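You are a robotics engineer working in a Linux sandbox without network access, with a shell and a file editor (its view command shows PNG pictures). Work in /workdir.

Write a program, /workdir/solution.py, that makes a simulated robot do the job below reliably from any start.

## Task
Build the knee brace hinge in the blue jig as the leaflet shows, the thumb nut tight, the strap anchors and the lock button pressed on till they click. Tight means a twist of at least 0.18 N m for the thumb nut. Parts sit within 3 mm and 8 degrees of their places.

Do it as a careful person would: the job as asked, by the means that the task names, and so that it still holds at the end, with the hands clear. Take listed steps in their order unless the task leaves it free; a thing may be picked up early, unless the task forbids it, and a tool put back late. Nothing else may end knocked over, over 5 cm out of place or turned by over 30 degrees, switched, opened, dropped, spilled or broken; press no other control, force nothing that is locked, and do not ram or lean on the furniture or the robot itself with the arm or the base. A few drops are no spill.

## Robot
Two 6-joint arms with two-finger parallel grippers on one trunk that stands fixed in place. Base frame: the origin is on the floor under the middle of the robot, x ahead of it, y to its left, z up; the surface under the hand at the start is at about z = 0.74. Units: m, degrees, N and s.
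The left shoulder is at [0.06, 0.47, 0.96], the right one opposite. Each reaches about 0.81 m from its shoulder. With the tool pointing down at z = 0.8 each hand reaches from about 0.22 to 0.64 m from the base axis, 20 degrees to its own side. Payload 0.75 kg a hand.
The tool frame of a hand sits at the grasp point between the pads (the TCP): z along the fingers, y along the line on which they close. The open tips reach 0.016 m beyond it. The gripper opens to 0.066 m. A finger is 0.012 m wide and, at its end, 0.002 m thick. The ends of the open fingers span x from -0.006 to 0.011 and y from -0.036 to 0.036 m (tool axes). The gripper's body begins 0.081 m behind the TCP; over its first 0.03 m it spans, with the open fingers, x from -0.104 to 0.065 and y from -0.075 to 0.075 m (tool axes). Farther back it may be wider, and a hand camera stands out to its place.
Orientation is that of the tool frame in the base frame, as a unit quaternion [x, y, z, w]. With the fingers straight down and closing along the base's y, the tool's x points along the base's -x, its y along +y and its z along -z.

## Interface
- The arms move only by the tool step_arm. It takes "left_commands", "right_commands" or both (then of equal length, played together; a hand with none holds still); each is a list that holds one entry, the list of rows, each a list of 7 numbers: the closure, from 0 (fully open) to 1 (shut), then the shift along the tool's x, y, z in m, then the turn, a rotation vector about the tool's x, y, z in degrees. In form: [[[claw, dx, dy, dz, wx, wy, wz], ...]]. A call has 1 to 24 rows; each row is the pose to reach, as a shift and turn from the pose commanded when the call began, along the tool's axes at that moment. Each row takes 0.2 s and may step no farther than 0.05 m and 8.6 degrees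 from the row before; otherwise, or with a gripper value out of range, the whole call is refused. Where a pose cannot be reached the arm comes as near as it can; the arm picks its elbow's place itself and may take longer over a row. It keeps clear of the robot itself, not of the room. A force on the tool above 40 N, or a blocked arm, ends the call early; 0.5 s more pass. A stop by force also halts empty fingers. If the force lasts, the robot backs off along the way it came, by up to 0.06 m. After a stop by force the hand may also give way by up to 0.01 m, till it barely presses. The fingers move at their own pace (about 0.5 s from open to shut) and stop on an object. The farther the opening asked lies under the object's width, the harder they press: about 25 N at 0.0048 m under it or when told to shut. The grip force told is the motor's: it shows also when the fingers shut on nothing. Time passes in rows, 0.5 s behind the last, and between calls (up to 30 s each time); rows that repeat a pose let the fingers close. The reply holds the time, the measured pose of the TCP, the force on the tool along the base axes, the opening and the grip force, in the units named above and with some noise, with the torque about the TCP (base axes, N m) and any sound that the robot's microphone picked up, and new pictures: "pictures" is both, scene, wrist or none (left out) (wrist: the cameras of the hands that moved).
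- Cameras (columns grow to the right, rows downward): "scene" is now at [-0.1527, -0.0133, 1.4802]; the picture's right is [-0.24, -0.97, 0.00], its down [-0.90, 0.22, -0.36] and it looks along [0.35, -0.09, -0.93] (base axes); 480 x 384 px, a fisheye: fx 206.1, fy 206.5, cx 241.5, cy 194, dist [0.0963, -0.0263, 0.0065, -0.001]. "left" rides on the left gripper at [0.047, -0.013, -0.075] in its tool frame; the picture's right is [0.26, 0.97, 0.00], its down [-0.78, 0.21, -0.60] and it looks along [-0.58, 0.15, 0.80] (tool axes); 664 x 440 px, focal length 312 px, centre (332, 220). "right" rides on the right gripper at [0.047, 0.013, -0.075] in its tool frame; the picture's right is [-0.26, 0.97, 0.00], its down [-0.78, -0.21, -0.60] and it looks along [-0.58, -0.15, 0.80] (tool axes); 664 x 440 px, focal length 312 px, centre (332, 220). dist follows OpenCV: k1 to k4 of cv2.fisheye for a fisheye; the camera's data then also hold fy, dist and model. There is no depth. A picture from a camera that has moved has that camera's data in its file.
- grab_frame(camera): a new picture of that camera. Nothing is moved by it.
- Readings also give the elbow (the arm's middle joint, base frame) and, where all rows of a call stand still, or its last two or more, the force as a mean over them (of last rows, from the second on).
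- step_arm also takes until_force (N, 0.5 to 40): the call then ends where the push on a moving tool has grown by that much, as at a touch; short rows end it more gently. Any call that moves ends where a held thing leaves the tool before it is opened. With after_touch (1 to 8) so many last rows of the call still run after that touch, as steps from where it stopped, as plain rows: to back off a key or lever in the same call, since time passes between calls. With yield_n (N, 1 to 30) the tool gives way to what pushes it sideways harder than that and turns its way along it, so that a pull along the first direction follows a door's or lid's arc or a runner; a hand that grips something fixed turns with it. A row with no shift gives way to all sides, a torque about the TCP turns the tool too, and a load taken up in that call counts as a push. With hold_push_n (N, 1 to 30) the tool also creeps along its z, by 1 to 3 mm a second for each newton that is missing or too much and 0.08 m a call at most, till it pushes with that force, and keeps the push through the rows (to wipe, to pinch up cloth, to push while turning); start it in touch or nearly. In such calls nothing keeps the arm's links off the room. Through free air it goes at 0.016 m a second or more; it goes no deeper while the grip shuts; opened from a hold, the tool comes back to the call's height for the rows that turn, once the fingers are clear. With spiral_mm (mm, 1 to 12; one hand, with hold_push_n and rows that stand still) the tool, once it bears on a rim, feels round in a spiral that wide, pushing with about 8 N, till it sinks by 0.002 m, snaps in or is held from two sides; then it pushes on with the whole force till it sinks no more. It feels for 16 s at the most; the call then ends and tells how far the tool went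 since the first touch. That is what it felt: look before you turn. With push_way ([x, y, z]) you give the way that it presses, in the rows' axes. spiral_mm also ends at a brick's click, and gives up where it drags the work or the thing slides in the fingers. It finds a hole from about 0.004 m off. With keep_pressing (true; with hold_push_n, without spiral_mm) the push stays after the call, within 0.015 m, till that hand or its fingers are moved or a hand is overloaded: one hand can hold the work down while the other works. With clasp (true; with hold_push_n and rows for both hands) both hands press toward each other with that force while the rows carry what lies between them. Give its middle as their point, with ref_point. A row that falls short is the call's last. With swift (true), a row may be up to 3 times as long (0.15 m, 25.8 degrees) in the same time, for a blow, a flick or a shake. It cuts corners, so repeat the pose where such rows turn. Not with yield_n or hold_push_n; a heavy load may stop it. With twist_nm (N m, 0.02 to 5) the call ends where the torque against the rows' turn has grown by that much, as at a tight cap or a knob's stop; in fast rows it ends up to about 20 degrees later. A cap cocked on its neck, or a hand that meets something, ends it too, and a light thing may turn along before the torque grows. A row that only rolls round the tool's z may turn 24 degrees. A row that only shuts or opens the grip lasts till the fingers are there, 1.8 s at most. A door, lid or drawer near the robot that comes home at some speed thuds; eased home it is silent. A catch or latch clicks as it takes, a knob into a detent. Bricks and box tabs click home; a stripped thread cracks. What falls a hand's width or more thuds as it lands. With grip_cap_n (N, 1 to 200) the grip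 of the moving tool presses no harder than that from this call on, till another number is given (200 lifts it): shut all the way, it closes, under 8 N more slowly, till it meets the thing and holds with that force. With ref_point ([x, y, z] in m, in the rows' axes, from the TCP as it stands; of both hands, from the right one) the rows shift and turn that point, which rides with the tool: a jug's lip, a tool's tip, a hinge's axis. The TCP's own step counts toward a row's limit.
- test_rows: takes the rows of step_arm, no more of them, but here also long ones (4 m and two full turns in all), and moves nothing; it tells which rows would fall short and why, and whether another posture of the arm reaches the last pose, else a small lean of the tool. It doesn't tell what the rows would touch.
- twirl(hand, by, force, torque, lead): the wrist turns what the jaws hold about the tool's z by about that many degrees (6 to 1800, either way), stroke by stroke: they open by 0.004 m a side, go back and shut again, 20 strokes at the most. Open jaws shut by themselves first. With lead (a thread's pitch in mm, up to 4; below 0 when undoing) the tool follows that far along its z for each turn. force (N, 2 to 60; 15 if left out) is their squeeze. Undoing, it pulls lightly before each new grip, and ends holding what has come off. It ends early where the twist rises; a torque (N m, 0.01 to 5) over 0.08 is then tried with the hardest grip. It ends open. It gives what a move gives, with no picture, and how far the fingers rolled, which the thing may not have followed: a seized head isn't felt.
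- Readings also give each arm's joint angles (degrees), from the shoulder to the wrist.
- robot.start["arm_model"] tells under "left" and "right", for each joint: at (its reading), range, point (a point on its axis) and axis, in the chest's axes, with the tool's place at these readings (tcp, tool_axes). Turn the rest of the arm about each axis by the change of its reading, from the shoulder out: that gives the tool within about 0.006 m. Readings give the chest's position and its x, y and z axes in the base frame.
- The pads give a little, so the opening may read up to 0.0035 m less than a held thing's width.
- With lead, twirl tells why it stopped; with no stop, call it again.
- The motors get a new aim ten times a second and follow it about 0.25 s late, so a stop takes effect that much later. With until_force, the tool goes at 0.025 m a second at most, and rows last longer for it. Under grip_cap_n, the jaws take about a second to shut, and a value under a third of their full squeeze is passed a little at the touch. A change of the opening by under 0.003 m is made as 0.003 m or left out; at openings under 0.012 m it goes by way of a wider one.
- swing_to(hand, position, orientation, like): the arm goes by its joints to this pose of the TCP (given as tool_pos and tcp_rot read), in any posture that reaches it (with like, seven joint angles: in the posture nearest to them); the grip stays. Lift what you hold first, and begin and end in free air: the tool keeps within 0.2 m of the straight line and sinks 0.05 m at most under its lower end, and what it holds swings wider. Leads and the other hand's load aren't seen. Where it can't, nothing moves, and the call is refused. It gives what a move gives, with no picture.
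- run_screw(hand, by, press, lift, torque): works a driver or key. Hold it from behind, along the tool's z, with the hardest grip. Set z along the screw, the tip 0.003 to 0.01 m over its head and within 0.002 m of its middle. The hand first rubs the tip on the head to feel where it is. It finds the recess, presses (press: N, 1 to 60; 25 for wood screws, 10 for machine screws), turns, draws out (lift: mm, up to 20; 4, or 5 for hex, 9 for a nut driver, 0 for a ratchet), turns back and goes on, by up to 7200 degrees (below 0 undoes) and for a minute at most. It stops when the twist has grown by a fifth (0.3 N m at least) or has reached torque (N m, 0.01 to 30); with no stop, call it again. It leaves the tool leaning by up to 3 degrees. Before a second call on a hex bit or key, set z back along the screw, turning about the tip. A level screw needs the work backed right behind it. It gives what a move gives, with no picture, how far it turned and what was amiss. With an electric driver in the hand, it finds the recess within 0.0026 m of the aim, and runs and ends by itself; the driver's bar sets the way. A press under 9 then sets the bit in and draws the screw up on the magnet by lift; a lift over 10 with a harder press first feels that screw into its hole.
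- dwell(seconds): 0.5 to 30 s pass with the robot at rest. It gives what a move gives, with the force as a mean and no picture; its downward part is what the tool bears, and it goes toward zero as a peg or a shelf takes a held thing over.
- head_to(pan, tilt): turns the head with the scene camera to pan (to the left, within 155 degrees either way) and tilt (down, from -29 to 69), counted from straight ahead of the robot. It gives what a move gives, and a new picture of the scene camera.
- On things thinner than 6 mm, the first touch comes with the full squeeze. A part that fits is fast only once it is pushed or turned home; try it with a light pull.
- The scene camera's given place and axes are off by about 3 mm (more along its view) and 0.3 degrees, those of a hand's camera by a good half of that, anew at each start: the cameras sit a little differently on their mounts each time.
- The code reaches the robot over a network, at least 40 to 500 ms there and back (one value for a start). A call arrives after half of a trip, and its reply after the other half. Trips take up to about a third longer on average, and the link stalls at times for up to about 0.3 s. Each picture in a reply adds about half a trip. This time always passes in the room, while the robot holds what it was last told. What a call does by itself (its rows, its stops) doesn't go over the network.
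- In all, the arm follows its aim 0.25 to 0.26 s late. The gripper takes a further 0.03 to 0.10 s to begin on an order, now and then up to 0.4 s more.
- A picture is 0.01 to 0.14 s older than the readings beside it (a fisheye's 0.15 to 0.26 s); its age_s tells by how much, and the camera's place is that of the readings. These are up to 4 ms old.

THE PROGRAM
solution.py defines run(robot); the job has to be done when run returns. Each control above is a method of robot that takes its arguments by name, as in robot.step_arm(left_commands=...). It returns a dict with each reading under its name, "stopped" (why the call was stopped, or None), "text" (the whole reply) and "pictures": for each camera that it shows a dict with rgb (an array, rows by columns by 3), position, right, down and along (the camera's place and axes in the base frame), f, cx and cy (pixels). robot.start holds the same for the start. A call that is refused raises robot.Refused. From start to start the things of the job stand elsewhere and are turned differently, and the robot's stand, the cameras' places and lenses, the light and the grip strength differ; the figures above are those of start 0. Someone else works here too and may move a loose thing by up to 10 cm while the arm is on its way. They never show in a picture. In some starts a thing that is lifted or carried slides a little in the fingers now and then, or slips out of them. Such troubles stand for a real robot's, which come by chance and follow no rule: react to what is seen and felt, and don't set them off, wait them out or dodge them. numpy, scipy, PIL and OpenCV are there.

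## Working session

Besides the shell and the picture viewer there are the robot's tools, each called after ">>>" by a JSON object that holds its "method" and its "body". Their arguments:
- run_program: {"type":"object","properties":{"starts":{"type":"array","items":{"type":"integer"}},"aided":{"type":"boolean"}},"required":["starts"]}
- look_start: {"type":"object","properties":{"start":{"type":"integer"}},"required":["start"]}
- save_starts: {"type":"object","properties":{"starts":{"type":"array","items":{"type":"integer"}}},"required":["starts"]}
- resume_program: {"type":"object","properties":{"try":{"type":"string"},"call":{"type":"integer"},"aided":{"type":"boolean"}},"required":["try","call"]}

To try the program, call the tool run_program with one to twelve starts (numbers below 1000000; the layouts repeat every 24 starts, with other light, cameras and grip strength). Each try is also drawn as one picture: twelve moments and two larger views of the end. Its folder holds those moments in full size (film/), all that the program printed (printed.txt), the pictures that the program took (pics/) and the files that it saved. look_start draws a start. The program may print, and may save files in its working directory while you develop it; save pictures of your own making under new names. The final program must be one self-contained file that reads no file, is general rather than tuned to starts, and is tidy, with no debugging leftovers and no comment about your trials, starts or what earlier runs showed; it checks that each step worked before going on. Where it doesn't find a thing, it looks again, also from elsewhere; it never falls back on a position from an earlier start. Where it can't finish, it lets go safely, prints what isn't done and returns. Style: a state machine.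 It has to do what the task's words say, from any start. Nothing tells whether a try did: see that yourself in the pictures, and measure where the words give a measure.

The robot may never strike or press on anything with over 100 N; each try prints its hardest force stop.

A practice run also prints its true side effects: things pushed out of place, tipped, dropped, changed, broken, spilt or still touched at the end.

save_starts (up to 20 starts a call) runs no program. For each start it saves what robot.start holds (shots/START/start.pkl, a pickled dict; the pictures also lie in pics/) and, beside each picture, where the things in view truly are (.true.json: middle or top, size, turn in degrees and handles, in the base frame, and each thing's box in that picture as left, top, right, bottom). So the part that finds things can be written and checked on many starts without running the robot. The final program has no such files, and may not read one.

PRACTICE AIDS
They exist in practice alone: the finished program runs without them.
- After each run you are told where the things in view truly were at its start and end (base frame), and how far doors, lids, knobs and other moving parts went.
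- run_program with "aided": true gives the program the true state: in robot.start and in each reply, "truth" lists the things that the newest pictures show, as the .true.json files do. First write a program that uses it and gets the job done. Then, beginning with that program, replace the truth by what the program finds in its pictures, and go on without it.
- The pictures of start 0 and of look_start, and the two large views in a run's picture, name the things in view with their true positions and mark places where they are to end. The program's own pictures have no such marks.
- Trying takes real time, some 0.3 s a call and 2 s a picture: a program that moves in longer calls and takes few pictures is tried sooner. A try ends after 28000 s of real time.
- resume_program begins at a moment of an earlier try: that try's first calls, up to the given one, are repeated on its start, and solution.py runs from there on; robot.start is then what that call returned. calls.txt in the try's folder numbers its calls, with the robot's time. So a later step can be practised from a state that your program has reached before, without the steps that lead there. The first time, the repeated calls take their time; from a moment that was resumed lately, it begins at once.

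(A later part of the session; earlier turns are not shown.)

```bash
cd /workdir; cat src/a_geometry.py src/b_models.py src/d_arm_model.py src/e_belief.py
```

```text
import itertools
from collections import namedtuple

import cv2
import numpy as np
from scipy.spatial import ConvexHull
from scipy.spatial.transform import Rotation

MM = 0.001
DEG = np.pi / 180
TABLE_Z = 0.74
DOWN = np.array([0.0, 0.0, -1.0])
HANDS = ("left", "right")
SIDE = {"left": 1.0, "right": -1.0}


# ---------------------------------------------------------------- poses (4 x 4 matrices)

def turn(vector):
    return cv2.Rodrigues(np.asarray(vector, float))[0]


def turn_vector(matrix):
    return Rotation.from_matrix(matrix).as_rotvec()


def rot_y(angle):
    return turn([0.0, angle, 0.0])


def rot_z(angle):
    return turn([0.0, 0.0, angle])


def pose(position=(0, 0, 0), rotation=None):
    result = np.eye(4)
    result[:3, 3] = position
    if rotation is not None:
        result[:3, :3] = rotation
    return result


def yawed(angle):
    return pose(rotation=rot_z(angle))


def inverse(t):
    return pose(-t[:3, :3].T @ t[:3, 3], t[:3, :3].T)


def apply(t, points):
    return np.asarray(points) @ t[:3, :3].T + t[:3, 3]


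def nudge(t, step):
    """Shift by step[:3] and turn by step[3:] about the pose's own origin, in its parent's axes."""
    return pose(t[:3, 3] + step[:3], turn(step[3:]) @ t[:3, :3])


def gap(a, b):
    """The step that nudges b to a."""
    return np.r_[a[:3, 3] - b[:3, 3], turn_vector(a[:3, :3] @ b[:3, :3].T)]


def shifted(t, shift):
    return pose(t[:3, 3] + shift, t[:3, :3])


def raised(t, height):
    return shifted(t, [0, 0, height])


def swivelled(t, centre, angle):
    """A pose turned about the upright through centre."""
    return pose(centre, rot_z(angle)) @ shifted(t, -centre)


def yaw_of(t):
    return np.arctan2(t[1, 0] - t[0, 1], t[0, 0] + t[1, 1])


def tilt_of(t):
    return np.arccos(np.clip(t[2, 2], -1, 1))


def wrap(angle, period=2 * np.pi):
    return (angle + period / 2) % period - period / 2


def norm(vector):
    return float(np.linalg.norm(vector))


def spread(shift, tilt, yaw=None, height=None):
    """Covariance of a pose step."""
    height = shift if height is None else height
    yaw = tilt if yaw is None else yaw
    return np.diag(np.square([shift, shift, height, tilt, tilt, yaw]))


def lever(arm):
    """Takes a step about one point to the same step about a point that lies arm away."""
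    result = np.eye(6)
    result[:3, 3:] = np.cross(np.eye(3), -np.asarray(arm, float))
    return result


def both_halves(rotation):
    """Takes a step into other axes."""
    return np.kron(np.eye(2), rotation)


# ---------------------------------------------------------------- convex solids

class Solid:
    """A convex piece of a thing. Corners are given in mm."""

    def __init__(self, corners, colour, seen=True):
        self.corners = np.asarray(corners, float) * MM
        self.colour = colour
        self.seen = seen
        hull = ConvexHull(self.corners)
        self.planes = hull.equations[np.unique(hull.equations.round(5), axis=0, return_index=True)[1]]
        self.triangles = self.corners[hull.simplices]

    def skin(self, spacing):
        """Points all over its surface."""
        points = []
        for triangle in self.triangles:
            count = int(np.linalg.norm(triangle - np.roll(triangle, 1, 0), axis=1).max() / spacing * 1.5) + 1
            shares = np.array([(i, j, count - i - j) for i in range(count + 1) for j in range(count + 1 - i)]) / count
            points.append(shares @ triangle)
        points = np.vstack(points)
        return np.vstack([self.corners, points[np.unique(np.rint(points / spacing), axis=0, return_index=True)[1]]])


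def ring(radius, x=0.0, y=0.0, sides=None, phase=0.0):
    sides = sides or (12 if radius < 3 else 20 if radius < 8 else 44)
    angles = (np.arange(sides) + phase) * 2 * np.pi / sides
    return np.c_[x + radius * np.cos(angles), y + radius * np.sin(angles)]


def oblong(length, width, x=0.0, y=0.0, round_=0.0):
    """Outline that is length long along x, with points along long sides so that it can be cut at the camera."""
    a, b = length / 2 - round_, width / 2 - round_
    if round_:
        arc = np.linspace(0, np.pi / 2, 6)
        quarter = np.c_[a + round_ * np.cos(arc), b + round_ * np.sin(arc)]
    else:
        quarter = np.array([[a, b]])
    along_x = [[u, width / 2] for u in np.arange(0, a - 5, 20)] if length > 70 else []
    along_y = [[length / 2, v] for v in np.arange(0, b - 5, 20)] if width > 70 else []
    quarter = np.vstack([quarter, *along_x, *along_y])
    return np.vstack([quarter * s for s in ((1, 1), (1, -1), (-1, 1), (-1, -1))]) + [x, y]


def stack(colour, *levels, seen=True):
    """The solid spanned by outlines at heights."""
    return Solid(np.vstack([np.c_[line, np.full(len(line), z)] for line, z in levels]), colour, seen)


def prism(colour, outline, low, high, seen=True):
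    return stack(colour, (outline, low), (outline, high), seen=seen)


def mark(colour, outline, z, layer=1):
    return prism(colour, outline, z, z + 0.03 * layer)


def peg(x, y, radius, low, high, tip, point):
    """A steel pin whose last tip mm taper to the radius point."""
    sides = len(ring(radius))
    return stack("steel", (ring(radius, x, y), low), (ring(radius, x, y), high - tip), (ring(point, x, y, sides), high))


def fill_hull(image, pixels, value):
    hull = cv2.convexHull(np.clip(pixels * 16, -1e6, 1e6).round().astype(np.int32))
    cv2.fillConvexPoly(image, hull, value, shift=4)


def grown(image, cells):
    return cv2.dilate(image, cv2.getStructuringElement(cv2.MORPH_ELLIPSE, (2 * cells + 1, 2 * cells + 1)))


# ---------------------------------------------------------------- what the things look like (mm)

# Colour of each surface as a share of the table's (red, green, blue), and how much its brightness varies.
COLOURS = {
    "unknown": (0.6, 0.6, 0.6, 3.0), "table": (0.95, 0.95, 0.95, 0.12), "finger": (0.17, 0.17, 0.16, 0.5),
    "blue": (0.48, 0.67, 0.87, 0.18), "block": (1.08, 1.06, 0.98, 0.1), "block side": (0.5, 0.52, 0.52, 0.35),
    "steel": (0.5, 0.52, 0.55, 0.38), "wood": (0.73, 0.56, 0.36, 0.25), "navy": (0.19, 0.34, 0.66, 0.25),
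    "black": (0.27, 0.27, 0.27, 0.27), "nylon": (1.0, 1.0, 0.91, 0.17), "bore": (0.55, 0.55, 0.5, 0.35),
    "alu": (0.95, 0.97, 0.95, 0.15), "hole": (0.35, 0.3, 0.25, 0.5), "teal": (0.35, 0.8, 0.8, 0.2),
    "orange": (1.1, 0.65, 0.35, 0.2), "grey": (0.75, 0.77, 0.77, 0.12), "grey side": (0.5, 0.5, 0.5, 0.25),
    "red": (0.86, 0.27, 0.24, 0.25), "green": (0.25, 0.65, 0.3, 0.25), "foam": (0.13, 0.17, 0.3, 0.3),
    "shell": (0.55, 0.56, 0.58, 0.18), "slot": (0.25, 0.25, 0.25, 0.3), "brass": (0.55, 0.38, 0.1, 0.35),
    "dark": (0.08, 0.07, 0.07, 0.5), "strip": (0.65, 0.65, 0.62, 0.4), "dark red": (0.35, 0.08, 0.07, 0.4),
}
SIGNS = list(itertools.product((1, -1), repeat=2))
NESTS = ((195, 19), (105, 19), (-95, 26), (-175, 26))
WASHER_PEGS = ((28.5, -80), (28.5, -20), (-28.5, -20))
PIN_HOLES = {"green pin": (-18.6, 10.75), "red pin": (-18.6, -10.75)}


def jig_solids():
    solids = [prism("blue", oblong(121.6, 458, 0, 10), 0, 12.2)]
    for y, top in NESTS:
        outline = oblong(80, 37.8, 0, y)
        solids += [prism("block side", outline, 12.2, top), mark("block", outline, top)]
        pins = [(51.2, 0), (-51.2, 0)] + [(28 * s, 28.5 * t) for s, t in SIGNS]
        solids += [peg(a, y + b, 2.8, 12.2, top + 9, 2, 1.9) for a, b in pins]
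    solids += [peg(38.1, 10.6 * s, 2.8, 12.2, 55.6, 2, 1.9) for s in (1, -1)]
    solids += [peg(23.15 * s, 23.15 * t, 2.8, 12.2, 28.5, 2, 1.9) for s, t in SIGNS]
    return solids + [prism("steel", ring(3.9, 51.8 * s, 10 + 221 * t), 12.2, 16.7) for s, t in SIGNS]


def tray_solids():
    solids = [prism("wood", oblong(110, 519.4, 1.5, 9.8), 0, 7.3), prism("wood", oblong(20, 62, -28.5, -102, 3), 7.3, 22)]
    solids += [prism("wood", oblong(94.5, 7, 0, y), 7.3, 18) for y in (110, 235)]
    for x, y in WASHER_PEGS + ((-4.8, -200),):
        solids += [prism("wood", ring(6, x, y), 7.3, 18), prism("steel", ring(3, x, y), 18, 23.3, seen=False)]
    return solids


def tabbed(colour, radius, width, low, high):
    return [prism(colour, ring(radius), low, high), prism(colour, oblong(24, width, 32), low, high)]


def bar_solids(end, holes, label):
    outline = np.vstack([ring(11, 0, end - 11 * np.sign(end)), oblong(22, abs(end) - 11, 0, (end - 11 * np.sign(end)) / 2)])
    return [prism("alu", outline, 0, 4), prism("alu", ring(13.9), 0, 4.01), mark("hole", ring(4.5), 4),
            *[mark("hole", ring(4.75, 0, y), 4) for y in holes], mark(label, oblong(15.7, 39.7, 0, sum(holes) / 2), 4)]


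def plate_solids():
    holes = [ring(3.45, *hole) for hole in (*PIN_HOLES.values(), (-21.5, 0))] + [ring(4.45)]
    return tabbed("grey side", 29, 14.1, 0, 8) + tabbed("grey", 29, 14.1, 8, 8.03) + [mark("hole", hole, 8, 2) for hole in holes]


def pin_solids(colour):
    head = stack(colour, (ring(5.2), 25), (ring(5.95), 25.7), (ring(5.95), 34.3), (ring(5.2), 35))
    return [head, prism("steel", ring(3), 0, 25)]


def cuff_solids():
    outline = oblong(94.9, 49.8, round_=12)
    return [prism("foam", outline, 0, 5.6), prism("shell", outline, 5.6, 11.5), peg(0, 0, 4.05, 11.5, 26, 2.9, 1.6),
            *[mark("slot", oblong(4, 34, x), 11.5) for x in (38, -38)]]


def nut_solids():
    return [prism("black", ring(18, sides=12), 12, 24), prism("brass", ring(8.6, sides=24), 0, 12), mark("dark", ring(4.1), 24)]


def button_solids():
    return [prism("red", oblong(33.8, 21.9, round_=4), 4, 15), prism("red", oblong(29, 15.7), 0, 4), mark("dark red", ring(4.5), 15)]


def anchor_solids():
    return [prism("black", oblong(51.7, 27.8, round_=3.3), 3.5, 15), prism("black", oblong(49.8, 21.6), 0, 3.5),
            mark("dark", ring(4.5), 15), *[mark("strip", oblong(5.4, 22.2, x), 15) for x in (18.6, -18.6)]]


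def finger_solids(side):
    """One finger of the shut gripper, in the tool's frame."""
    tip = [[x, y, 16] for x in (8.8, -1.07) for y in (-0.24, 1.27)]
    middle = [[-18, 4.28, -33], [-18, 17.87, -33], [18.89, 4.79, -33], [18.89, 21.77, -33]]
    back = list(itertools.product((-27, 21), (6, 27), (-57,)))
    knuckle = [[x, y, z] for x, z in ring(9, 19, -49) for y in (5, 28)]
    root = list(itertools.product((-27, 21), (6, 30), (-81,)))
    pieces = (tip + middle, middle + back, back + knuckle + root)
    return [Solid(np.multiply(piece, [1, side, 1]), "finger", seen=piece is pieces[0]) for piece in pieces]


FINGERS = {side: finger_solids(side) for side in (1, -1)}
PALM = [prism("finger", oblong(50, 150, -2), -111, -81, seen=False), prism("finger", oblong(64, 64), -200, -111, seen=False),
        prism("finger", oblong(80, 50, -64), -150, -95, seen=False)]
LENS = [prism("finger", oblong(40, 60, 45), -105, -75, seen=False)]
TABLE = [prism("table", oblong(700, 1300), -20, 0, seen=False)]

# period: the turn in degrees after which a thing looks the same (0: round). grips: where the fingertips may take it,
# each as (direction of the hand in degrees, x, y, z, width between the fingers), the best ones first.
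Kind = namedtuple("Kind", "solids period grips")
KINDS = {
    "jig": Kind(jig_solids(), 360, []),
    "tray": Kind(tray_solids(), 360, []),
    "cuff": Kind(cuff_solids(), 180, [(0, x, 0, 9, 50) for x in (0, -12, 12)]),
    "pad": Kind([prism("navy", ring(28.5), 0, 10)], 0, [(0, 0, 0, 8.5, 58)]),
    "hub": Kind(tabbed("black", 28.9, 13.7, 0, 5.7) + [peg(0, 0, 3.95, 5.7, 46, 2, 3.1)], 360,
                [(way, 0, 0, 36, 8) for way in range(-84, 85, 6)]),
    "washer": Kind([prism("nylon", ring(13), 0, 3), mark("bore", ring(4.5), 3)], 0, [(0, 0, 0, 2, 26)]),
    "thigh bar": Kind(bar_solids(221.6, (105, 195), "teal") + [peg(0, 55, 4, 4, 13, 2.4, 2.1)], 360,
                      [(-90, 0, y, 2.5, 22) for y in (135, 125, 145, 155)]),
    "calf bar": Kind(bar_solids(-199.2, (-95, -175), "orange"), 360, [(90, 0, -y, 2.5, 22) for y in (135, 125, 115, 145, 160)]),
    "plate": Kind(plate_solids(), 360, [(way, 0, 0, 4.5, 58) for way in range(-66, 67, 6)]),
    "green pin": Kind(pin_solids("green"), 0, [(0, 0, 0, 31.5, 12)]),
    "red pin": Kind(pin_solids("red"), 0, [(0, 0, 0, 31.5, 12)]),
    "nut": Kind(nut_solids(), 30, [(15, 0, 0, 19, 35)]),
    "button": Kind(button_solids(), 180, [(0, 0, 0, 11.5, 22), (90, 0, 0, 11.5, 34)]),
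    "anchor": Kind(anchor_solids(), 180, [(0, 0, 0, 11.5, 28), (90, 0, 0, 11.5, 52)]),
}


def squeezed(kind, opening):
    """A soft part as it looks between the fingers."""
    share = (opening - 0.5 * MM) / np.ptp(kind.solids[0].corners[:, 1])
    return kind._replace(solids=[Solid(solid.corners / MM * [1, share, 1], solid.colour) for solid in kind.solids])


TRAY_PLACES = [("washer", *at, 18) for at in WASHER_PEGS] + [
    ("plate", -4.8, -200, 18), ("green pin", -28.5, -80.8, 8), ("red pin", -28.5, -122.8, 8),
    ("thigh bar", 28.8, 45, 18), ("calf bar", -26.2, 250, 18)]


# ---------------------------------------------------------------- the arms' geometry

UPPER_ARM, FOREARM, HAND, FULL_OPENING = 0.3059, 0.3, 0.2, 0.066
JOINT_LOW = np.array([-170, -85, 19, -170, -98, -170])
JOINT_HIGH = np.array([170, 81, 160, 170, 120, 170])
JOINT_ZERO = np.array([0, 11.31, -11.31, 0, 0, 0]) * DEG


def shoulder(hand):
    return np.array([0.06, 0.47 * SIDE[hand], 0.96])


def camera_mount(hand):
    side = SIDE[hand]
    right, along = np.array([0.2563 * side, 0.9666, 0]), np.array([-0.5769, 0.1523 * side, 0.8025])
    axes = Rotation.from_matrix(np.c_[right, np.cross(along, right), along]).as_matrix()
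    return pose([0.0471, -0.0125 * side, -0.0753], axes)


def forward(hand, q):
    """The tool's pose at these joint angles, and how a step of it follows from a step of the joints."""
    side = SIDE[hand]
    axes = ([0, 0, -side], [0, 1, 0], [0, 1, 0], [0, 0, -side], [0, 1, 0], [0, 0, -side])
    links = (0, UPPER_ARM, FOREARM, 0, 0, HAND)
    rotation, point, joints = np.eye(3), shoulder(hand), []
    for axis, angle, link in zip(axes, q, links):
        joints.append((point, rotation @ axis))
        rotation = rotation @ turn(np.multiply(axis, angle))
        point = point + rotation[:, 2] * link
    points, ways = np.array(joints).transpose(1, 0, 2)
    return pose(point, rotation), np.c_[np.cross(ways, point - points), ways].T


def joints_for(hand, tool, near=None):
    """Elbow-up joint angles for a tool pose; of the two wrist postures, the one that is nearer to near."""
    side = SIDE[hand]
    wrist = tool[:3, 3] - HAND * tool[:3, 2] - shoulder(hand)
    length = min(norm(wrist), UPPER_ARM + FOREARM - 1e-6)
    heading = np.arctan2(wrist[1], wrist[0])
    elbow = np.arccos(np.clip((length ** 2 - UPPER_ARM ** 2 - FOREARM ** 2) / (2 * UPPER_ARM * FOREARM), -1, 1))
    lift = np.arctan2(norm(wrist[:2]), wrist[2]) - np.arctan2(FOREARM * np.sin(elbow), UPPER_ARM + FOREARM * np.cos(elbow))
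    rest = (rot_z(heading) @ rot_y(lift + elbow)).T @ tool[:3, :3]
    roll, bend, spin = np.arctan2(rest[1, 2], rest[0, 2]), np.arccos(np.clip(rest[2, 2], -1, 1)), np.arctan2(rest[2, 1], -rest[2, 0])
    options = [np.array([-side * heading, lift, elbow, wrap(-side * (roll + flip)), bend * sign, wrap(-side * (spin + flip))])
               for flip, sign in ((0, 1), (np.pi, -1))]
    if near is None:
        return min(options, key=lambda q: abs(q[3]))
    return min(options, key=lambda q: np.abs(q - near)[3:].sum())


def weight_torques(hand, q):
    """About what the arm's own weight asks of each joint."""
    tool, slopes = forward(hand, q)
    torques = slopes.T @ lever(-0.11 * tool[:3, 2]).T @ [0, 0, -9.0, 0, 0, 0]
    return torques + np.array([0, 3.8 * np.sin(q[1]), 0, 0, 0, 0]) + np.array([0, 1.4, 1.4, 0, 0, 0]) * np.sin(q[1] + q[2])


def leaning(heading, tilt):
    """The tool's orientation with the fingers leaning toward heading by tilt, and closing level."""
    return rot_z(heading) @ rot_y(-tilt) @ np.diag([-1.0, 1.0, -1.0])


def heading_to(hand, point):
    return np.arctan2(point[1] - shoulder(hand)[1], point[0] - shoulder(hand)[0])


def stretch(hand, tool):
    """How far the wrist would be from the shoulder."""
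    return norm(tool[:3, 3] - HAND * tool[:3, 2] - shoulder(hand))


# ---------------------------------------------------------------- where everything is believed to be

class Belief:
    """One Kalman filter over the arms' reading errors, the cameras' mounts and the poses of all things."""

    def __init__(self):
        self.cov = np.zeros((0, 0))
        self.members = []

    def enrol(self, member, cov):
        first = len(self.cov)
        self.cov = np.pad(self.cov, (0, len(cov)))
        self.cov[first:, first:] = cov
        self.members.append(member)
        return slice(first, len(self.cov))

    def restart(self, rows, cov):
        self.cov[rows] = 0
        self.cov[:, rows] = 0
        self.cov[rows, rows] = cov

    def relation(self, frame, thing):
        """The thing's pose in a frame, and how a step of that follows from the unknowns."""
        outer, inner = frame.world(), thing.world()
        slopes = thing.slopes(inner[:3, 3]) - frame.slopes(inner[:3, 3])
        return inverse(outer) @ inner, both_halves(outer[:3, :3].T) @ slopes

    def expect(self, frame, thing):
        place, slopes = self.relation(frame, thing)
        return place, slopes @ self.cov @ slopes.T

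    def surprise(self, camera, thing, fit):
        """Squared distance, in standard deviations, of a fit from what was expected."""
        place, cov = self.expect(camera, thing)
        pull = fit.pull + fit.weight @ gap(fit.place, place)
        step = cov @ np.linalg.solve(np.eye(6) + fit.weight @ cov, pull)
        return step @ np.linalg.solve(cov, step)

    def absorb(self, camera, thing, fit):
        total = np.zeros(len(self.cov))
        for _ in range(2):
            place, slopes = self.relation(camera, thing)
            gain = self.cov @ slopes.T @ np.linalg.inv(np.eye(6) + fit.weight @ slopes @ self.cov @ slopes.T)
            step = gain @ (fit.pull + fit.weight @ (gap(fit.place, place) + slopes @ total)) - total
            for member in self.members:
                member.correct(step[member.rows])
            total += step
        self.cov = self.cov - gain @ fit.weight @ slopes @ self.cov
        self.cov = (self.cov + self.cov.T) / 2


class Frame:
    """A pose that rides with a parent, or stands in the base frame."""

    def __init__(self, belief, parent, local, cov):
        self.belief, self.parent, self.local = belief, parent, local
        self.rows = belief.enrol(self, cov)

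    def outer(self):
        return self.parent.world() if self.parent else np.eye(4)

    def world(self):
        return self.outer() @ self.local

    def slopes(self, point):
        result = self.parent.slopes(point) if self.parent else np.zeros((6, len(self.belief.cov)))
        result[:, self.rows] = lever(point - self.world()[:3, 3]) @ both_halves(self.outer()[:3, :3])
        return result

    def correct(self, step):
        self.local = nudge(self.local, step)

    def loosen(self, cov):
        self.belief.cov[self.rows, self.rows] += cov


class Thing(Frame):
    """play is the covariance of how it may have moved unseen."""

    def __init__(self, belief, name, parent, local, cov, play):
        super().__init__(belief, parent, local, cov)
        self.name, self.kind, self.play = name, KINDS[name], play
        self.lost = False

    def put(self, parent, local, cov, play):
        self.parent, self.local, self.play, self.lost = parent, local, play, False
        self.kind = KINDS[self.name]
        self.belief.restart(self.rows, cov)

    def hand_over(self, parent, play):
        """From now on it rides with another parent."""
        self.local, slopes = self.belief.relation(parent, self)
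        self.parent, self.play = parent, play
        self.belief.cov[self.rows] = slopes @ self.belief.cov
        self.belief.cov[:, self.rows] = self.belief.cov @ slopes.T


class Tool:
    """The true pose of a hand, from the joint angles that go with its reading.

    The errors are: each joint's zero, the give of four joints under the arm's weight, the place of the arm's base,
    that of the hand on the wrist, and a rest that is forgotten as the hand moves on.
    """

    REST = spread(0.5 * MM, 0.14 * DEG)

    def __init__(self, belief, hand, q):
        self.belief, self.hand, self.q = belief, hand, q
        sizes = np.r_[np.array([0.7, 1.0, 1.5, 2.5, 2.0, 2.0]) * DEG, np.array([0.05, 0.1, 0.5, 0.5]) * DEG,
                      [1 * MM] * 3, [0.15 * DEG] * 3, [1 * MM] * 3, [0.4 * DEG] * 3, np.sqrt(np.diag(self.REST))]
        self.errors = np.zeros(len(sizes))
        self.rows = belief.enrol(self, np.diag(sizes ** 2))
        self.cached = None

    def model(self, q):
        """The true pose at these joint angles, and how a step of it follows from the errors."""
        tool, joints = forward(self.hand, q + self.errors[:6])
        load = (weight_torques(self.hand, q) - [0, 8.5, 3.8, 0, 0, 0])[1:5]
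        slopes = np.c_[joints, joints[:, 1:5] * load, lever(tool[:3, 3] - shoulder(self.hand)), both_halves(tool[:3, :3]), np.eye(6)]
        return nudge(tool, slopes[:, 6:] @ self.errors[6:]), slopes

    def joints(self, tool, near=None):
        """The joint angles that would be read with the hand truly at this pose."""
        aim = tool
        for _ in range(3):
            q = joints_for(self.hand, aim, None if near is None else near + self.errors[:6]) - self.errors[:6]
            aim = nudge(tool, -self.model(q)[1][:, 6:] @ self.errors[6:])
        return q

    def world(self):
        self.cached = self.cached or self.model(self.q)
        return self.cached[0]

    def slopes(self, point):
        result = np.zeros((6, len(self.belief.cov)))
        result[:, self.rows] = lever(point - self.world()[:3, 3]) @ self.cached[1]
        return result

    def correct(self, step):
        self.errors = self.errors + step
        self.cached = None

    def follow(self, q):
        moved = gap(forward(self.hand, q)[0], forward(self.hand, self.q)[0])
        self.q, self.cached = q, None
        self.forget(np.exp(-norm(moved[:3]) / 0.06 - norm(moved[3:]) / 0.5 - 0.01))

    def forget(self, keep):
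        rest = slice(self.rows.stop - 6, self.rows.stop)
        self.errors[-6:] *= keep
        self.belief.cov[rest] *= keep
        self.belief.cov[:, rest] *= keep
        self.belief.cov[rest, rest] += (1 - keep ** 2) * self.REST
        self.cached = None
```

```bash
cd /workdir; cat src/c_vision.py; cat dev/z_dev.py; cat dev/build.py; cat dev/x_shim.py
```

```text
# ---------------------------------------------------------------- pictures and edges

def table_white(rgb):
    """The colour of the table: the bluer ones among the brightest greys."""
    colours = rgb[::4, ::4].reshape(-1, 3) + 1.0
    level = colours.mean(1)
    greys = colours[np.ptp(colours, axis=1) < 0.25 * level]
    greys = greys[greys.mean(1) > 0.75 * np.percentile(greys.mean(1), 97)] if len(greys) else colours
    blueness = greys[:, 2] / greys[:, 0]
    return np.median(greys[blueness >= np.percentile(blueness, 40)], 0)


class Shot:
    """A hand camera's picture with its colours scaled so that the table is white."""

    def __init__(self, picture, white):
        self.f = picture["f"]
        self.centre = np.array([picture["cx"], picture["cy"]]) - 0.5
        self.image = cv2.GaussianBlur(picture["rgb"].astype(np.float32) / np.float32(white), (0, 0), 0.6)
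        self.size = np.array(self.image.shape[1::-1])
        self.slopes = None
        self.likenesses = {}

    def project(self, points):
        return points[..., :2] / np.maximum(points[..., 2:], 1e-4) * self.f + self.centre

    def rays(self, pixels):
        return np.c_[(pixels - self.centre) / self.f, np.ones(len(pixels))]

    def inside(self, pixels, margin=4):
        return ((pixels > margin) & (pixels < self.size - 1 - margin)).all(-1)

    def colours(self, pixels):
        return cv2.remap(self.image, pixels.astype(np.float32), None, cv2.INTER_LINEAR, borderMode=cv2.BORDER_REPLICATE)

    def likeness(self, colour):
        """For every second pixel, how well it has this colour (0 to 1)."""
        if colour not in self.likenesses:
            offs = {c: self.image[::2, ::2] - COLOUR_MEAN[c] for c in (colour, COLOUR_INDEX["table"])}
            far = {c: (off @ COLOUR_WEIGHT[c] * off).sum(-1) for c, off in offs.items()}
            self.likenesses[colour] = (far[colour] <= far[COLOUR_INDEX["table"]] + 1) / (1 + np.square(far[colour] / 10))
        return self.likenesses[colour]

    def slope_at(self, pixels):
        if self.slopes is None:
            soft = cv2.GaussianBlur(self.image, (0, 0), 1.5)
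            self.slopes = np.dstack([cv2.Sobel(soft, -1, 1, 0, scale=0.5), cv2.Sobel(soft, -1, 0, 1, scale=0.5)])
        index = np.clip(np.rint(pixels).astype(int), 0, self.size - 1)
        return self.slopes[index[..., 1], index[..., 0]]


def contrast_table():
    """For each pair of colours: the direction that tells them apart best, scaled to 1, and how clear that is."""
    means = np.array([COLOURS[c][:3] for c in COLOURS])
    covs = [np.outer(m, m) * COLOURS[c][3] ** 2 + np.outer(m - m.mean(), m - m.mean()) * 0.15 ** 2
            + np.eye(3) * (0.02 + 0.03 * m.mean()) ** 2 for c, m in zip(COLOURS, means)]
    way, clear = np.zeros((len(means), len(means), 3)), np.zeros((len(means), len(means)))
    for i, j in itertools.permutations(range(len(means)), 2):
        direction = np.linalg.solve(covs[i] + covs[j], means[i] - means[j])
        strength = direction @ (means[i] - means[j]) + 1e-9
        way[i, j] = direction / strength
        noise = 0.012 * norm(way[i, j])
        clear[i, j] = min(1.0, np.sqrt(strength) / 2.5, 0.08 / noise) if strength > 0.8 else 0.0
    return means, np.linalg.inv(covs), way, clear


COLOUR_INDEX = {name: i for i, name in enumerate(COLOURS)}
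COLOUR_MEAN, COLOUR_WEIGHT, COLOUR_WAY, COLOUR_CLEAR = contrast_table()


class Sketch:
    """How a list of (solids, pose in the camera) would appear in a shot."""

    def __init__(self, shot, things):
        self.shot = shot
        self.things = things
        self.pieces = []
        for owner, (solids, place) in enumerate(things):
            for solid in solids:
                corners = apply(place, solid.corners)
                ahead = np.flatnonzero(corners[:, 2] > 0.004)
                if len(ahead) < 3:
                    continue
                pixels = shot.project(corners[ahead])
                low, high = pixels.min(0), pixels.max(0)
                if len(ahead) < len(corners):
                    low, high = low - 2000, high + 2000
                if (high > 0).all() and (low < shot.size).all():
                    self.pieces.append((owner, solid, ahead, pixels, low, high))
        self.colours = np.array([COLOUR_INDEX[p[1].colour] for p in self.pieces] + [COLOUR_INDEX["unknown"]])

    def cast(self, pixels):
        """Index of the piece that each pixel shows (-1 for none), and its depth."""
        rays = self.shot.rays(pixels)
        depth, hit = np.full(len(rays), np.inf), np.full(len(rays), -1)
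        u, v = pixels[:, 0], pixels[:, 1]
        for k, (owner, solid, _, _, low, high) in enumerate(self.pieces):
            near = np.flatnonzero((u >= low[0]) & (u <= high[0]) & (v >= low[1]) & (v <= high[1]))
            if len(near):
                place = self.things[owner][1]
                normals = solid.planes[:, :3] @ place[:3, :3].T
                slope = rays[near] @ normals.T + 1e-12
                reach = (normals @ place[:3, 3] - solid.planes[:, 3]) / slope
                enter = np.where(slope < 0, reach, 0).max(1)
                leave = np.where(slope > 0, reach, np.inf).min(1)
                first = (enter < leave) & (enter > 0) & (enter < depth[near])
                depth[near[first]], hit[near[first]] = enter[first], k
        return hit, depth

    def edges(self, spacing=4.0):
        """Points on the visible outlines of the first thing, where the colour should change."""
        found = [np.zeros((0, 6))]
        place = self.things[0][1]
        for k, (owner, solid, ahead, pixels, _, _) in enumerate(self.pieces):
            if owner > 0 or not solid.seen:
                continue
            hull = cv2.convexHull(pixels.astype(np.float32), returnPoints=False)[:, 0]
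            after = np.roll(hull, -1)
            sides = pixels[after] - pixels[hull]
            lengths = np.linalg.norm(sides, axis=1) + 1e-9
            useful = np.minimum(lengths, 700)
            ends = np.cumsum(useful)
            at = np.arange(spacing / 2, ends[-1], spacing if ends[-1] < 700 else 2 * spacing)
            side = np.searchsorted(ends, at)
            part = 1 - (ends[side] - at) / useful[side]
            first, second = ahead[hull[side]], ahead[after[side]]
            depths = apply(place, solid.corners)[:, 2]
            part = part * depths[first] / (part * depths[first] + (1 - part) * depths[second])
            points = solid.corners[first] * (1 - part[:, None]) + solid.corners[second] * part[:, None]
            normals = (sides / lengths[:, None])[side][:, ::-1] * [1, -1]
            found.append(np.c_[np.full(len(at), k), points, normals])
        found = np.vstack(found)
        found = found[self.shot.inside(self.shot.project(apply(place, found[:, 1:4])))]
        piece, points, normals = found[:, 0].astype(int), apply(place, found[:, 1:4]), found[:, 4:]
        offsets = np.array([-2.5, -0.4, 0.4, 2.5, -6.0, 6.0])
        hit, depth = self.cast((self.shot.project(points) + offsets[:, None, None] * normals).reshape(-1, 2))
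        hit, depth = hit.reshape(6, -1), depth.reshape(6, -1)
        colour = self.colours[hit]
        finger = colour == COLOUR_INDEX["finger"]
        keep = (hit[1] == piece) & (colour[2] == colour[3]) & (COLOUR_CLEAR[colour[1], colour[2]] > 0)
        keep &= (colour[0] == colour[1]) | (COLOUR_CLEAR[colour[0], colour[1]] < 0.5)
        keep &= depth[2] > points[:, 2] - 0.002
        keep &= finger[1] | ~(finger[2] | (finger & (depth < points[:, 2] + 0.004)).any(0))
        return Edges(found[keep, 1:4], normals[keep], colour[1][keep], colour[2][keep])


Edges = namedtuple("Edges", "point normal inner outer")


def unlike(colours, index):
    """Squared distance of colours (points by samples by 3) from the colour expected at each point."""
    off = colours - COLOUR_MEAN[index][:, None]
    return (off @ COLOUR_WEIGHT[index] * off).sum(-1)


def find_edges(shot, edges, pixels, reach):
    """Along each normal: the offset of the best-fitting colour step, and how convincing it is (0 to 1)."""
    reach = np.broadcast_to(reach, len(pixels))
    span = int(np.ceil(reach.max())) + 4
    offsets = np.arange(-span, span + 0.1, 0.5)
    line = pixels[:, None] + offsets[:, None] * edges.normal[:, None]
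    along = edges.normal[:, None, ::-1] * [1, -1]
    profile = (shot.colours(line) + shot.colours(line + along) + shot.colours(line - along)) / 3
    value = np.einsum("nkc,nc->nk", profile, COLOUR_WAY[edges.inner, edges.outer])
    step = (value[:, 2:-8] + value[:, 3:-7] - value[:, 7:-3] - value[:, 8:-2]) / 2
    offsets = offsets[5:-5]
    fitting = 1 / (1 + (unlike(profile[:, :-10], edges.inner) + unlike(profile[:, 10:], edges.outer)) / 25)
    peak = np.zeros(step.shape, bool)
    peak[:, 1:-1] = (step[:, 1:-1] >= step[:, :-2]) & (step[:, 1:-1] > step[:, 2:])
    quality = np.clip(step / 0.45, 0, 1) * np.minimum(1.4 * fitting, 1) * peak * (step > 0.1)
    best = np.clip((quality * np.exp(-np.square(offsets / reach[:, None]))).argmax(1), 1, len(offsets) - 2)
    rows = np.arange(len(best))
    before, here, after = step[rows, best - 1], step[rows, best], step[rows, best + 1]
    fine = np.clip(0.5 * (before - after) / np.minimum(before - 2 * here + after, -1e-6), -0.5, 0.5)
    offset = offsets[best] + 0.5 * fine
    return offset, quality[rows, best] * (np.abs(offset) < 1.3 * reach)


def best_shift(shot, edges, pixels, reach):
    """The shift of the whole sketch, up to reach pixels, that lays its edges on the picture's."""
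    pick = np.arange(0, len(pixels), max(1, len(pixels) // 250))
    pattern = -np.einsum("nd,nc->ndc", edges.normal[pick], COLOUR_WAY[edges.inner[pick], edges.outer[pick]]).reshape(-1, 6)
    steps = np.arange(-(reach // 2) * 2, reach + 1, 2.0)
    shifts = np.array(list(itertools.product(steps, steps)))
    response = np.einsum("snk,nk->sn", shot.slope_at(pixels[pick] + shifts[:, None]), pattern.astype(np.float32))
    score = np.clip(response, -0.2, 0.6) @ COLOUR_CLEAR[edges.inner[pick], edges.outer[pick]]
    return shifts[(score * (1 - 0.15 * (shifts ** 2).sum(1) / reach ** 2)).argmax()]


def pixel_slopes(shot, points):
    """How the pixels of points (camera frame) move with a shift and a turn of them about the camera."""
    x, y, z = points.T
    zero = np.zeros(len(z))
    by_shift = (shot.f / z)[:, None, None] * np.stack([np.c_[zero + 1, zero, -x / z], np.c_[zero, zero + 1, -y / z]], 1)
    return np.concatenate([by_shift, np.cross(points[:, None], by_shift)], 2)


# place: the thing's pose in the camera. A step d from there costs d' weight d / 2 - pull' d.
# support: the share of its edges that the picture bears out. count: how many of those there are.
Fit = namedtuple("Fit", "place weight pull support count")


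def fit_thing(shot, solids, start, prior, others, carried=()):
    """Lay a thing's edges on the picture, from the pose start with covariance prior. Carried things move with it."""
    place, stiffness = start, np.linalg.inv(prior)
    edges, reach = None, None
    for stage, narrowing in enumerate((None, 1.0, 0.8, 0.55, 0.35, 0.2)):
        if stage in (0, 4) or norm(gap(place, sketched)[:3]) > 0.002 or norm(gap(place, sketched)[3:]) > 0.03:
            sketched = place
            edges = Sketch(shot, [(solids, place)] + [(s, place @ p) for s, p in carried] + others).edges()
        if len(edges.point) < 10:
            return Fit(place, np.zeros((6, 6)), np.zeros(6), 0.0, 0.0)
        points = apply(place, edges.point)
        pixels = shot.project(points)
        slopes = pixel_slopes(shot, points) @ lever(-place[:3, 3])
        if stage == 0:
            mean = slopes.mean(0)
            doubt = mean @ prior @ mean.T
            reach = min(11.0, 3 * np.sqrt(np.einsum("ndi,ij,ndj->", slopes, prior, slopes) / len(pixels) / 2))
            if np.trace(doubt) > 8:
                shift = best_shift(shot, edges, pixels, min(70, 2.2 * np.sqrt(np.trace(doubt))))
                place = nudge(place, prior @ mean.T @ np.linalg.solve(doubt + np.eye(2), shift))
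                off_mean = slopes - mean
                reach = min(reach, 4 + 2.5 * np.sqrt(np.einsum("ndi,ij,ndj->", off_mean, prior, off_mean) / len(pixels) / 2))
            continue
        now = max(2.5, reach * narrowing)
        offset, quality = find_edges(shot, edges, pixels, now)
        per_mm = shot.f * MM / points[:, 2]
        clear = COLOUR_CLEAR[edges.inner, edges.outer]
        noise = np.hypot(0.25 * now, 0.2 * per_mm)
        weights = quality * clear / (noise ** 2 + offset ** 2)
        rows = np.c_[np.einsum("nd,ndk->nk", edges.normal, slopes), np.hypot(0.25, 0.1 * per_mm)]
        weight, pull = rows.T @ (rows * weights[:, None]), rows.T @ (weights * offset)
        swelling = weight[:6, 6] / (weight[6, 6] + 1)
        weight, pull = weight[:6, :6] - np.outer(swelling, weight[6, :6]), pull[:6] - swelling * pull[6]
        step = np.linalg.solve(weight + stiffness, pull + stiffness @ gap(start, place))
        place, pull = nudge(place, step), pull - weight @ step
    good = clear @ ((quality > 0.25) & (np.abs(offset - rows[:, :6] @ step) < 0.9 + 0.25 * per_mm))
    size = np.ptp(edges.point, axis=0).max() + 0.005
    softer = np.linalg.inv(np.eye(6) + weight @ spread(0.1 * MM, 0.15 * MM / size))
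    return Fit(place, softer @ weight, softer @ pull, good / (clear.sum() + 2), good)


# ---------------------------------------------------------------- finding things

class Pattern:
    """Points on a thing's top with their colours, and points just beside it."""

    def __init__(self, solids):
        corners = np.vstack([solid.corners for solid in solids])
        cell = max(0.7 * MM, np.ptp(corners, axis=0).max() / 250)
        origin = corners[:, :2].min(0) - 14 * cell
        owner = np.zeros((np.ptp(corners[:, :2], axis=0) / cell + 29).astype(int)[::-1], np.uint8)
        solids = sorted(solids, key=lambda solid: solid.corners[:, 2].max())
        for k, solid in enumerate(solids):
            fill_hull(owner, (solid.corners[:, :2] - origin) / cell, k + 1)
        tops = np.array([0] + [solid.corners[:, 2].max() for solid in solids])
        colours = np.array([0] + [COLOUR_INDEX[solid.colour] for solid in solids])

        def some(mask, count):
            cells = np.argwhere(mask)
            cells = cells[np.random.default_rng(0).permutation(len(cells))[:count]]
            return cells[:, ::-1] * cell + origin, owner[tuple(cells.T)]

        inner, which = some((owner > 0) & (grown(owner, 2) == 255 - grown(255 - owner, 2)), 70)
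        self.inner, self.colours = np.c_[inner, tops[which]], colours[which]
        self.main = np.bincount(self.colours).argmax()
        beside = some((grown(owner, 8) > 0) & (grown(owner, 4) == 0), 40)[0]
        self.beside = [np.c_[beside, np.full(len(beside), z)] for z in (0, np.median(self.inner[:, 2]))]


def spot(shot, camera, hidden, pattern, places, yaws):
    """Of upright poses at these places and yaws, the best-looking ones that lie apart, as (score, pose)."""
    view = inverse(camera)

    def sample(points, colour):
        pixels = shot.project(points)
        index = np.clip(pixels / 2, 0, np.array(hidden.shape[::-1]) - 1).astype(int)
        unseen = hidden[index[..., 1], index[..., 0]] | ~shot.inside(pixels, 1) | (points[..., 2] < 0.02)
        return np.where(unseen, 0.25, shot.likeness(colour)[index[..., 1], index[..., 0]])

    centres = apply(view, places)
    probes = pattern.inner[pattern.colours == pattern.main][:12] @ view[:3, :3].T
    likely = sample(centres[:, None] + probes, pattern.main).mean(1) > 0.33
    places, centres = places[likely], centres[likely]
    scores = np.zeros((len(places), len(yaws)))
    for k, yaw in enumerate(yaws):
        axes = (view[:3, :3] @ rot_z(yaw)).T
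        for colour in np.unique(pattern.colours):
            scores[:, k] += sample(centres[:, None] + pattern.inner[pattern.colours == colour] @ axes, colour).sum(1)
        spill = np.minimum(*[sample(centres[:, None] + points @ axes, pattern.main) for points in pattern.beside])
        scores[:, k] = scores[:, k] / len(pattern.inner) - spill.mean(1)
    found = []
    while len(found) < 5 and scores.size and scores.max() > 0.3:
        at, k = np.unravel_index(scores.argmax(), scores.shape)
        found.append((scores[at, k], pose(places[at], rot_z(yaws[k]))))
        scores[np.linalg.norm(places - places[at], axis=1) < 0.022] = 0
    return found


def find_board(picture, board, tint):
    """The pose of the bluish (tint 1) or brownish (-1) oblong board in the head's picture, or None."""
    cell, white = 0.003, table_white(picture["rgb"])
    low, high = board.corners.min(0), board.corners.max(0)
    size = (np.rint((high - low)[1::-1] / cell / 2).astype(int) * 2 + 1)
    lens = np.array([[picture["f"], 0, picture["cx"] - 0.5], [0, picture["fy"], picture["cy"] - 0.5], [0, 0, 1]])
    cells = np.dstack(np.meshgrid(np.arange(-90, 91), np.arange(-170, 171), [0], indexing="ij")) * cell
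    best = (0.35, None)
    for yaw in np.arange(-20, 20.5, 1) * DEG:
        places = apply(pose([0.55, 0, TABLE_Z + 0.7 * high[2]], rot_z(yaw)), cells)
        seen = apply(inverse(picture_pose(picture)), places)
        pixels = cv2.fisheye.distortPoints(seen[..., :2] / seen[..., 2:], lens, np.array(picture["dist"], float))
        colours = cv2.remap(picture["rgb"], pixels.astype(np.float32), None, cv2.INTER_LINEAR) / white
        tinted = np.clip(tint * (colours[..., 2] - colours[..., 0]) / 0.25 - 0.2, 0, 1)
        inner, outer = (cv2.boxFilter(tinted, -1, tuple(s.tolist()), normalize=False) for s in (size, size + 12))
        score = (inner - 1.5 * (outer - inner)) / size.prod()
        if score.max() > best[0]:
            centre = places[np.unravel_index(score.argmax(), score.shape)] - rot_z(yaw) @ (low + high) / 2
            best = (score.max(), pose([*centre[:2], TABLE_Z], rot_z(yaw)))
    return best[1]


def picture_pose(picture):
    axes = np.array([picture["right"], picture["down"], picture["along"]]).T
    return pose(picture["position"], Rotation.from_matrix(axes).as_matrix())


# ======== DEV ONLY
import pickle, io, os, time, traceback
DEV = dict(calls=[], n=0, shot=None, im=None, t=0.0, cpu=time.process_time(), out=None)
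np.set_printoptions(suppress=True, linewidth=200)

def say(text):
    if DEV['out'] is None: DEV['out'] = open('log.txt', 'w')
    DEV['out'].write(f"[{DEV['n']:3d} {DEV['t']:6.1f}] {text}\n"); DEV['out'].flush()

class Recorder:
    def __init__(s, robot): s.robot = robot; s.start = robot.start; s.Refused = robot.Refused
    def __getattr__(s, name):
        def call(**kw):
            reply = getattr(s.robot, name)(**kw); DEV['n'] += 1; DEV['t'] = reply.get('t', DEV['t'])
            if reply.get('truth'): DEV['truth'] = reply['truth']
            slim = dict(reply); slim['pictures'] = {c: {k: v for k, v in p.items() if k != 'rgb'} for c, p in reply.get('pictures', {}).items()}
            DEV['calls'].append((DEV['n'], name, kw, slim))
            extra = [l for l in reply['text'].split('\n') if l and not l.startswith(('t:', 'left', 'right', 'chest', 'head pan', 'truth', 'pictures', 'stops so far')) and name != 'grab_frame']
            if extra or reply.get('stopped'): say(f"    ! {name} {reply.get('stopped')} {extra}"[:400])
            return reply
        return call

class Pk(pickle.Pickler):
    def persistent_id(s, o):
        if isinstance(o, Recorder): return 'robot'
        if isinstance(o, type) and globals().get(o.__name__) is o: return 'class:' + o.__name__
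        if type(o).__name__ == 'Kind': return next(('kind:' + n for n, k in KINDS.items() if k is o), None)
    def reducer_override(s, o):
        if not isinstance(o, type) and globals().get(type(o).__name__) is type(o) and not isinstance(o, tuple):
            return object.__new__(type(o)).__reduce_ex__(1)[:2] + (o.__dict__,)
        if isinstance(o, tuple) and hasattr(o, '_fields'): return type(o), tuple(o)
        return NotImplemented

def load_snapshot(path, robot):
    class Up(pickle.Unpickler):
        def persistent_load(s, i):
            return robot if i == 'robot' else KINDS[i[5:]] if i.startswith('kind:') else globals()[i[6:]]
    return Up(open(path, 'rb')).load()

def flush_overlay():
    if DEV['im'] is not None: cv2.imwrite(f"ov/{DEV['imn']:03d}.jpg", DEV['im'][::-1, ::-1], [1, 88]); DEV['im'] = None

def LOG(text, shot=None, arm=None, thing=None, fit=None, job=None, state=None, goal=None, point=None):
    if job is not None:
        flush_overlay(); os.makedirs('snap', exist_ok=True)
        with open(f"snap/{DEV['n']:03d}_{state.__name__}.pkl", 'wb') as f: Pk(f).dump((job, state.__name__, DEV['n']))
        if state.__name__ == 'next_step': pickle.dump(DEV['calls'], open('calls.pkl', 'wb'))
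        say(f"== {state.__name__} step {len(job.placed)} cpu {time.process_time() - DEV['cpu']:.0f} at {time.strftime('%H:%M:%S')}")
        if len(job.placed) >= DEV.get('stop', 99) or DEV['t'] > DEV.get('tmax', 2300): raise StopIteration
        return
    if goal is not None:
        p = GRIP_POINT if point is None else point; T = arm.tool.world(); way = -goal[:2, 0] / norm(goal[:2, 0]); R = np.array([[*way, 0], [-way[1], way[0], 0], [0, 0, 1]])
        text = f"  {text}: miss {(R @ (apply(T, p) - apply(goal, p)) / MM).round(1)} {(R @ gap(T, goal)[3:] / DEG).round(1)} F {(R @ arm.reply[arm.hand + '_force']).round(0)} open {arm.opening / MM:.1f}"
    if shot is not None:
        os.makedirs('ov', exist_ok=True)
        if shot is not DEV['shot']:
            flush_overlay(); DEV.update(shot=shot, imn=DEV['n'], im=np.clip(shot.image[..., ::-1] * 215, 0, 255).astype(np.uint8).copy())
        if DEV['im'] is not None:
            th = [(thing.kind.solids, fit.place)] + [(s, inverse(arm.camera.local) @ p) for s, p in arm.fingers()] + [([prism('table', oblong(3000, 3000), 900, 910, False)], np.eye(4))]
            e = Sketch(shot, th).edges(5); col = (0, 200, 0) if thing.name in ('jig', 'tray') else (0, 0, 255)
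            for p in shot.project(apply(fit.place, e.point)): cv2.circle(DEV['im'], tuple(np.rint(p * 16).astype(int).tolist()), 8, col, -1, cv2.LINE_AA, 4)
        place, cov = thing.belief.expect(arm.camera, thing); Rw = arm.camera.world()[:3, :3]
        text += f" d {(both_halves(Rw) @ gap(fit.place, place) / ([MM] * 3 + [DEG] * 3)).round(1)} s {thing.belief.surprise(arm.camera, thing, fit):.0f}"
        T = DEV.get('truth'); T = T.get('things', T) if isinstance(T, dict) else T
        if T and thing.name not in ('jig', 'tray'):
            W = arm.camera.world() @ fit.place; near = [t for t in T if thing.name.split()[0] in t['name'] and norm(np.subtract(t['centre'], W[:3, 3])) < 0.13]
            if near:
                t = min(near, key=lambda t: norm(np.subtract(t['centre'], W[:3, 3])))
                text += f" | seen {(W[:3, 3] / MM).round(1)} true {t['centre'][:2]} foot {t['foot_top_z'][0]} yaw {t['yaw']} tilt {t['tilt']}"
    say(text)

def run(robot):
    robot = Recorder(robot); DEV.update(CONFIG)
    try:
        if DEV.get('snap') and robot.start['t'] > 5:
            job, state, DEV['n'] = load_snapshot(DEV['snap'], robot); state = getattr(job, DEV.get('state', state))
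        else:
            job = Job(robot); state = job.start
        job.run(state)
    except StopIteration: pass
    except Exception:
        say(traceback.format_exc()); print(traceback.format_exc()[-600:])
    flush_overlay(); pickle.dump(DEV['calls'], open('calls.pkl', 'wb'))
    print('placed', len(job.placed), 't', DEV['t'], 'calls', DEV['n'], 'cpu', round(time.process_time() - DEV['cpu']))
"""build.py [final | key=value ...]"""
import sys,glob,re
src=''.join(open(f).read() for f in sorted(glob.glob('/workdir/src/[a-y]_*.py')))
if sys.argv[1:]==['final']:
    src=re.sub(r'(?m)^\s*LOG\(.*\n','',src); assert 'LOG' not in src
else:
    cfg={k:(int(v) if v.lstrip('-').isdigit() else v) for k,v in (a.split('=') for a in sys.argv[1:])}
    src+=open('/workdir/dev/z_dev.py').read()+f'\nCONFIG = {cfg!r}\n'
    if 'extra' in cfg: src+=open(cfg['extra']).read()
compile(src,'solution.py','exec'); open('/workdir/solution.py','w').write(src); print(len(src.splitlines()),'lines')
Plan.__new__.__defaults__ = (0.0,)
Job.stroke = Job.origin = Job.stopover = Job.last_seen = Job.struck = None
Job.aside = np.zeros(3); Job.strokes = Job.stops = Job.upsets = 0; Arm.held_width = 0.0
```

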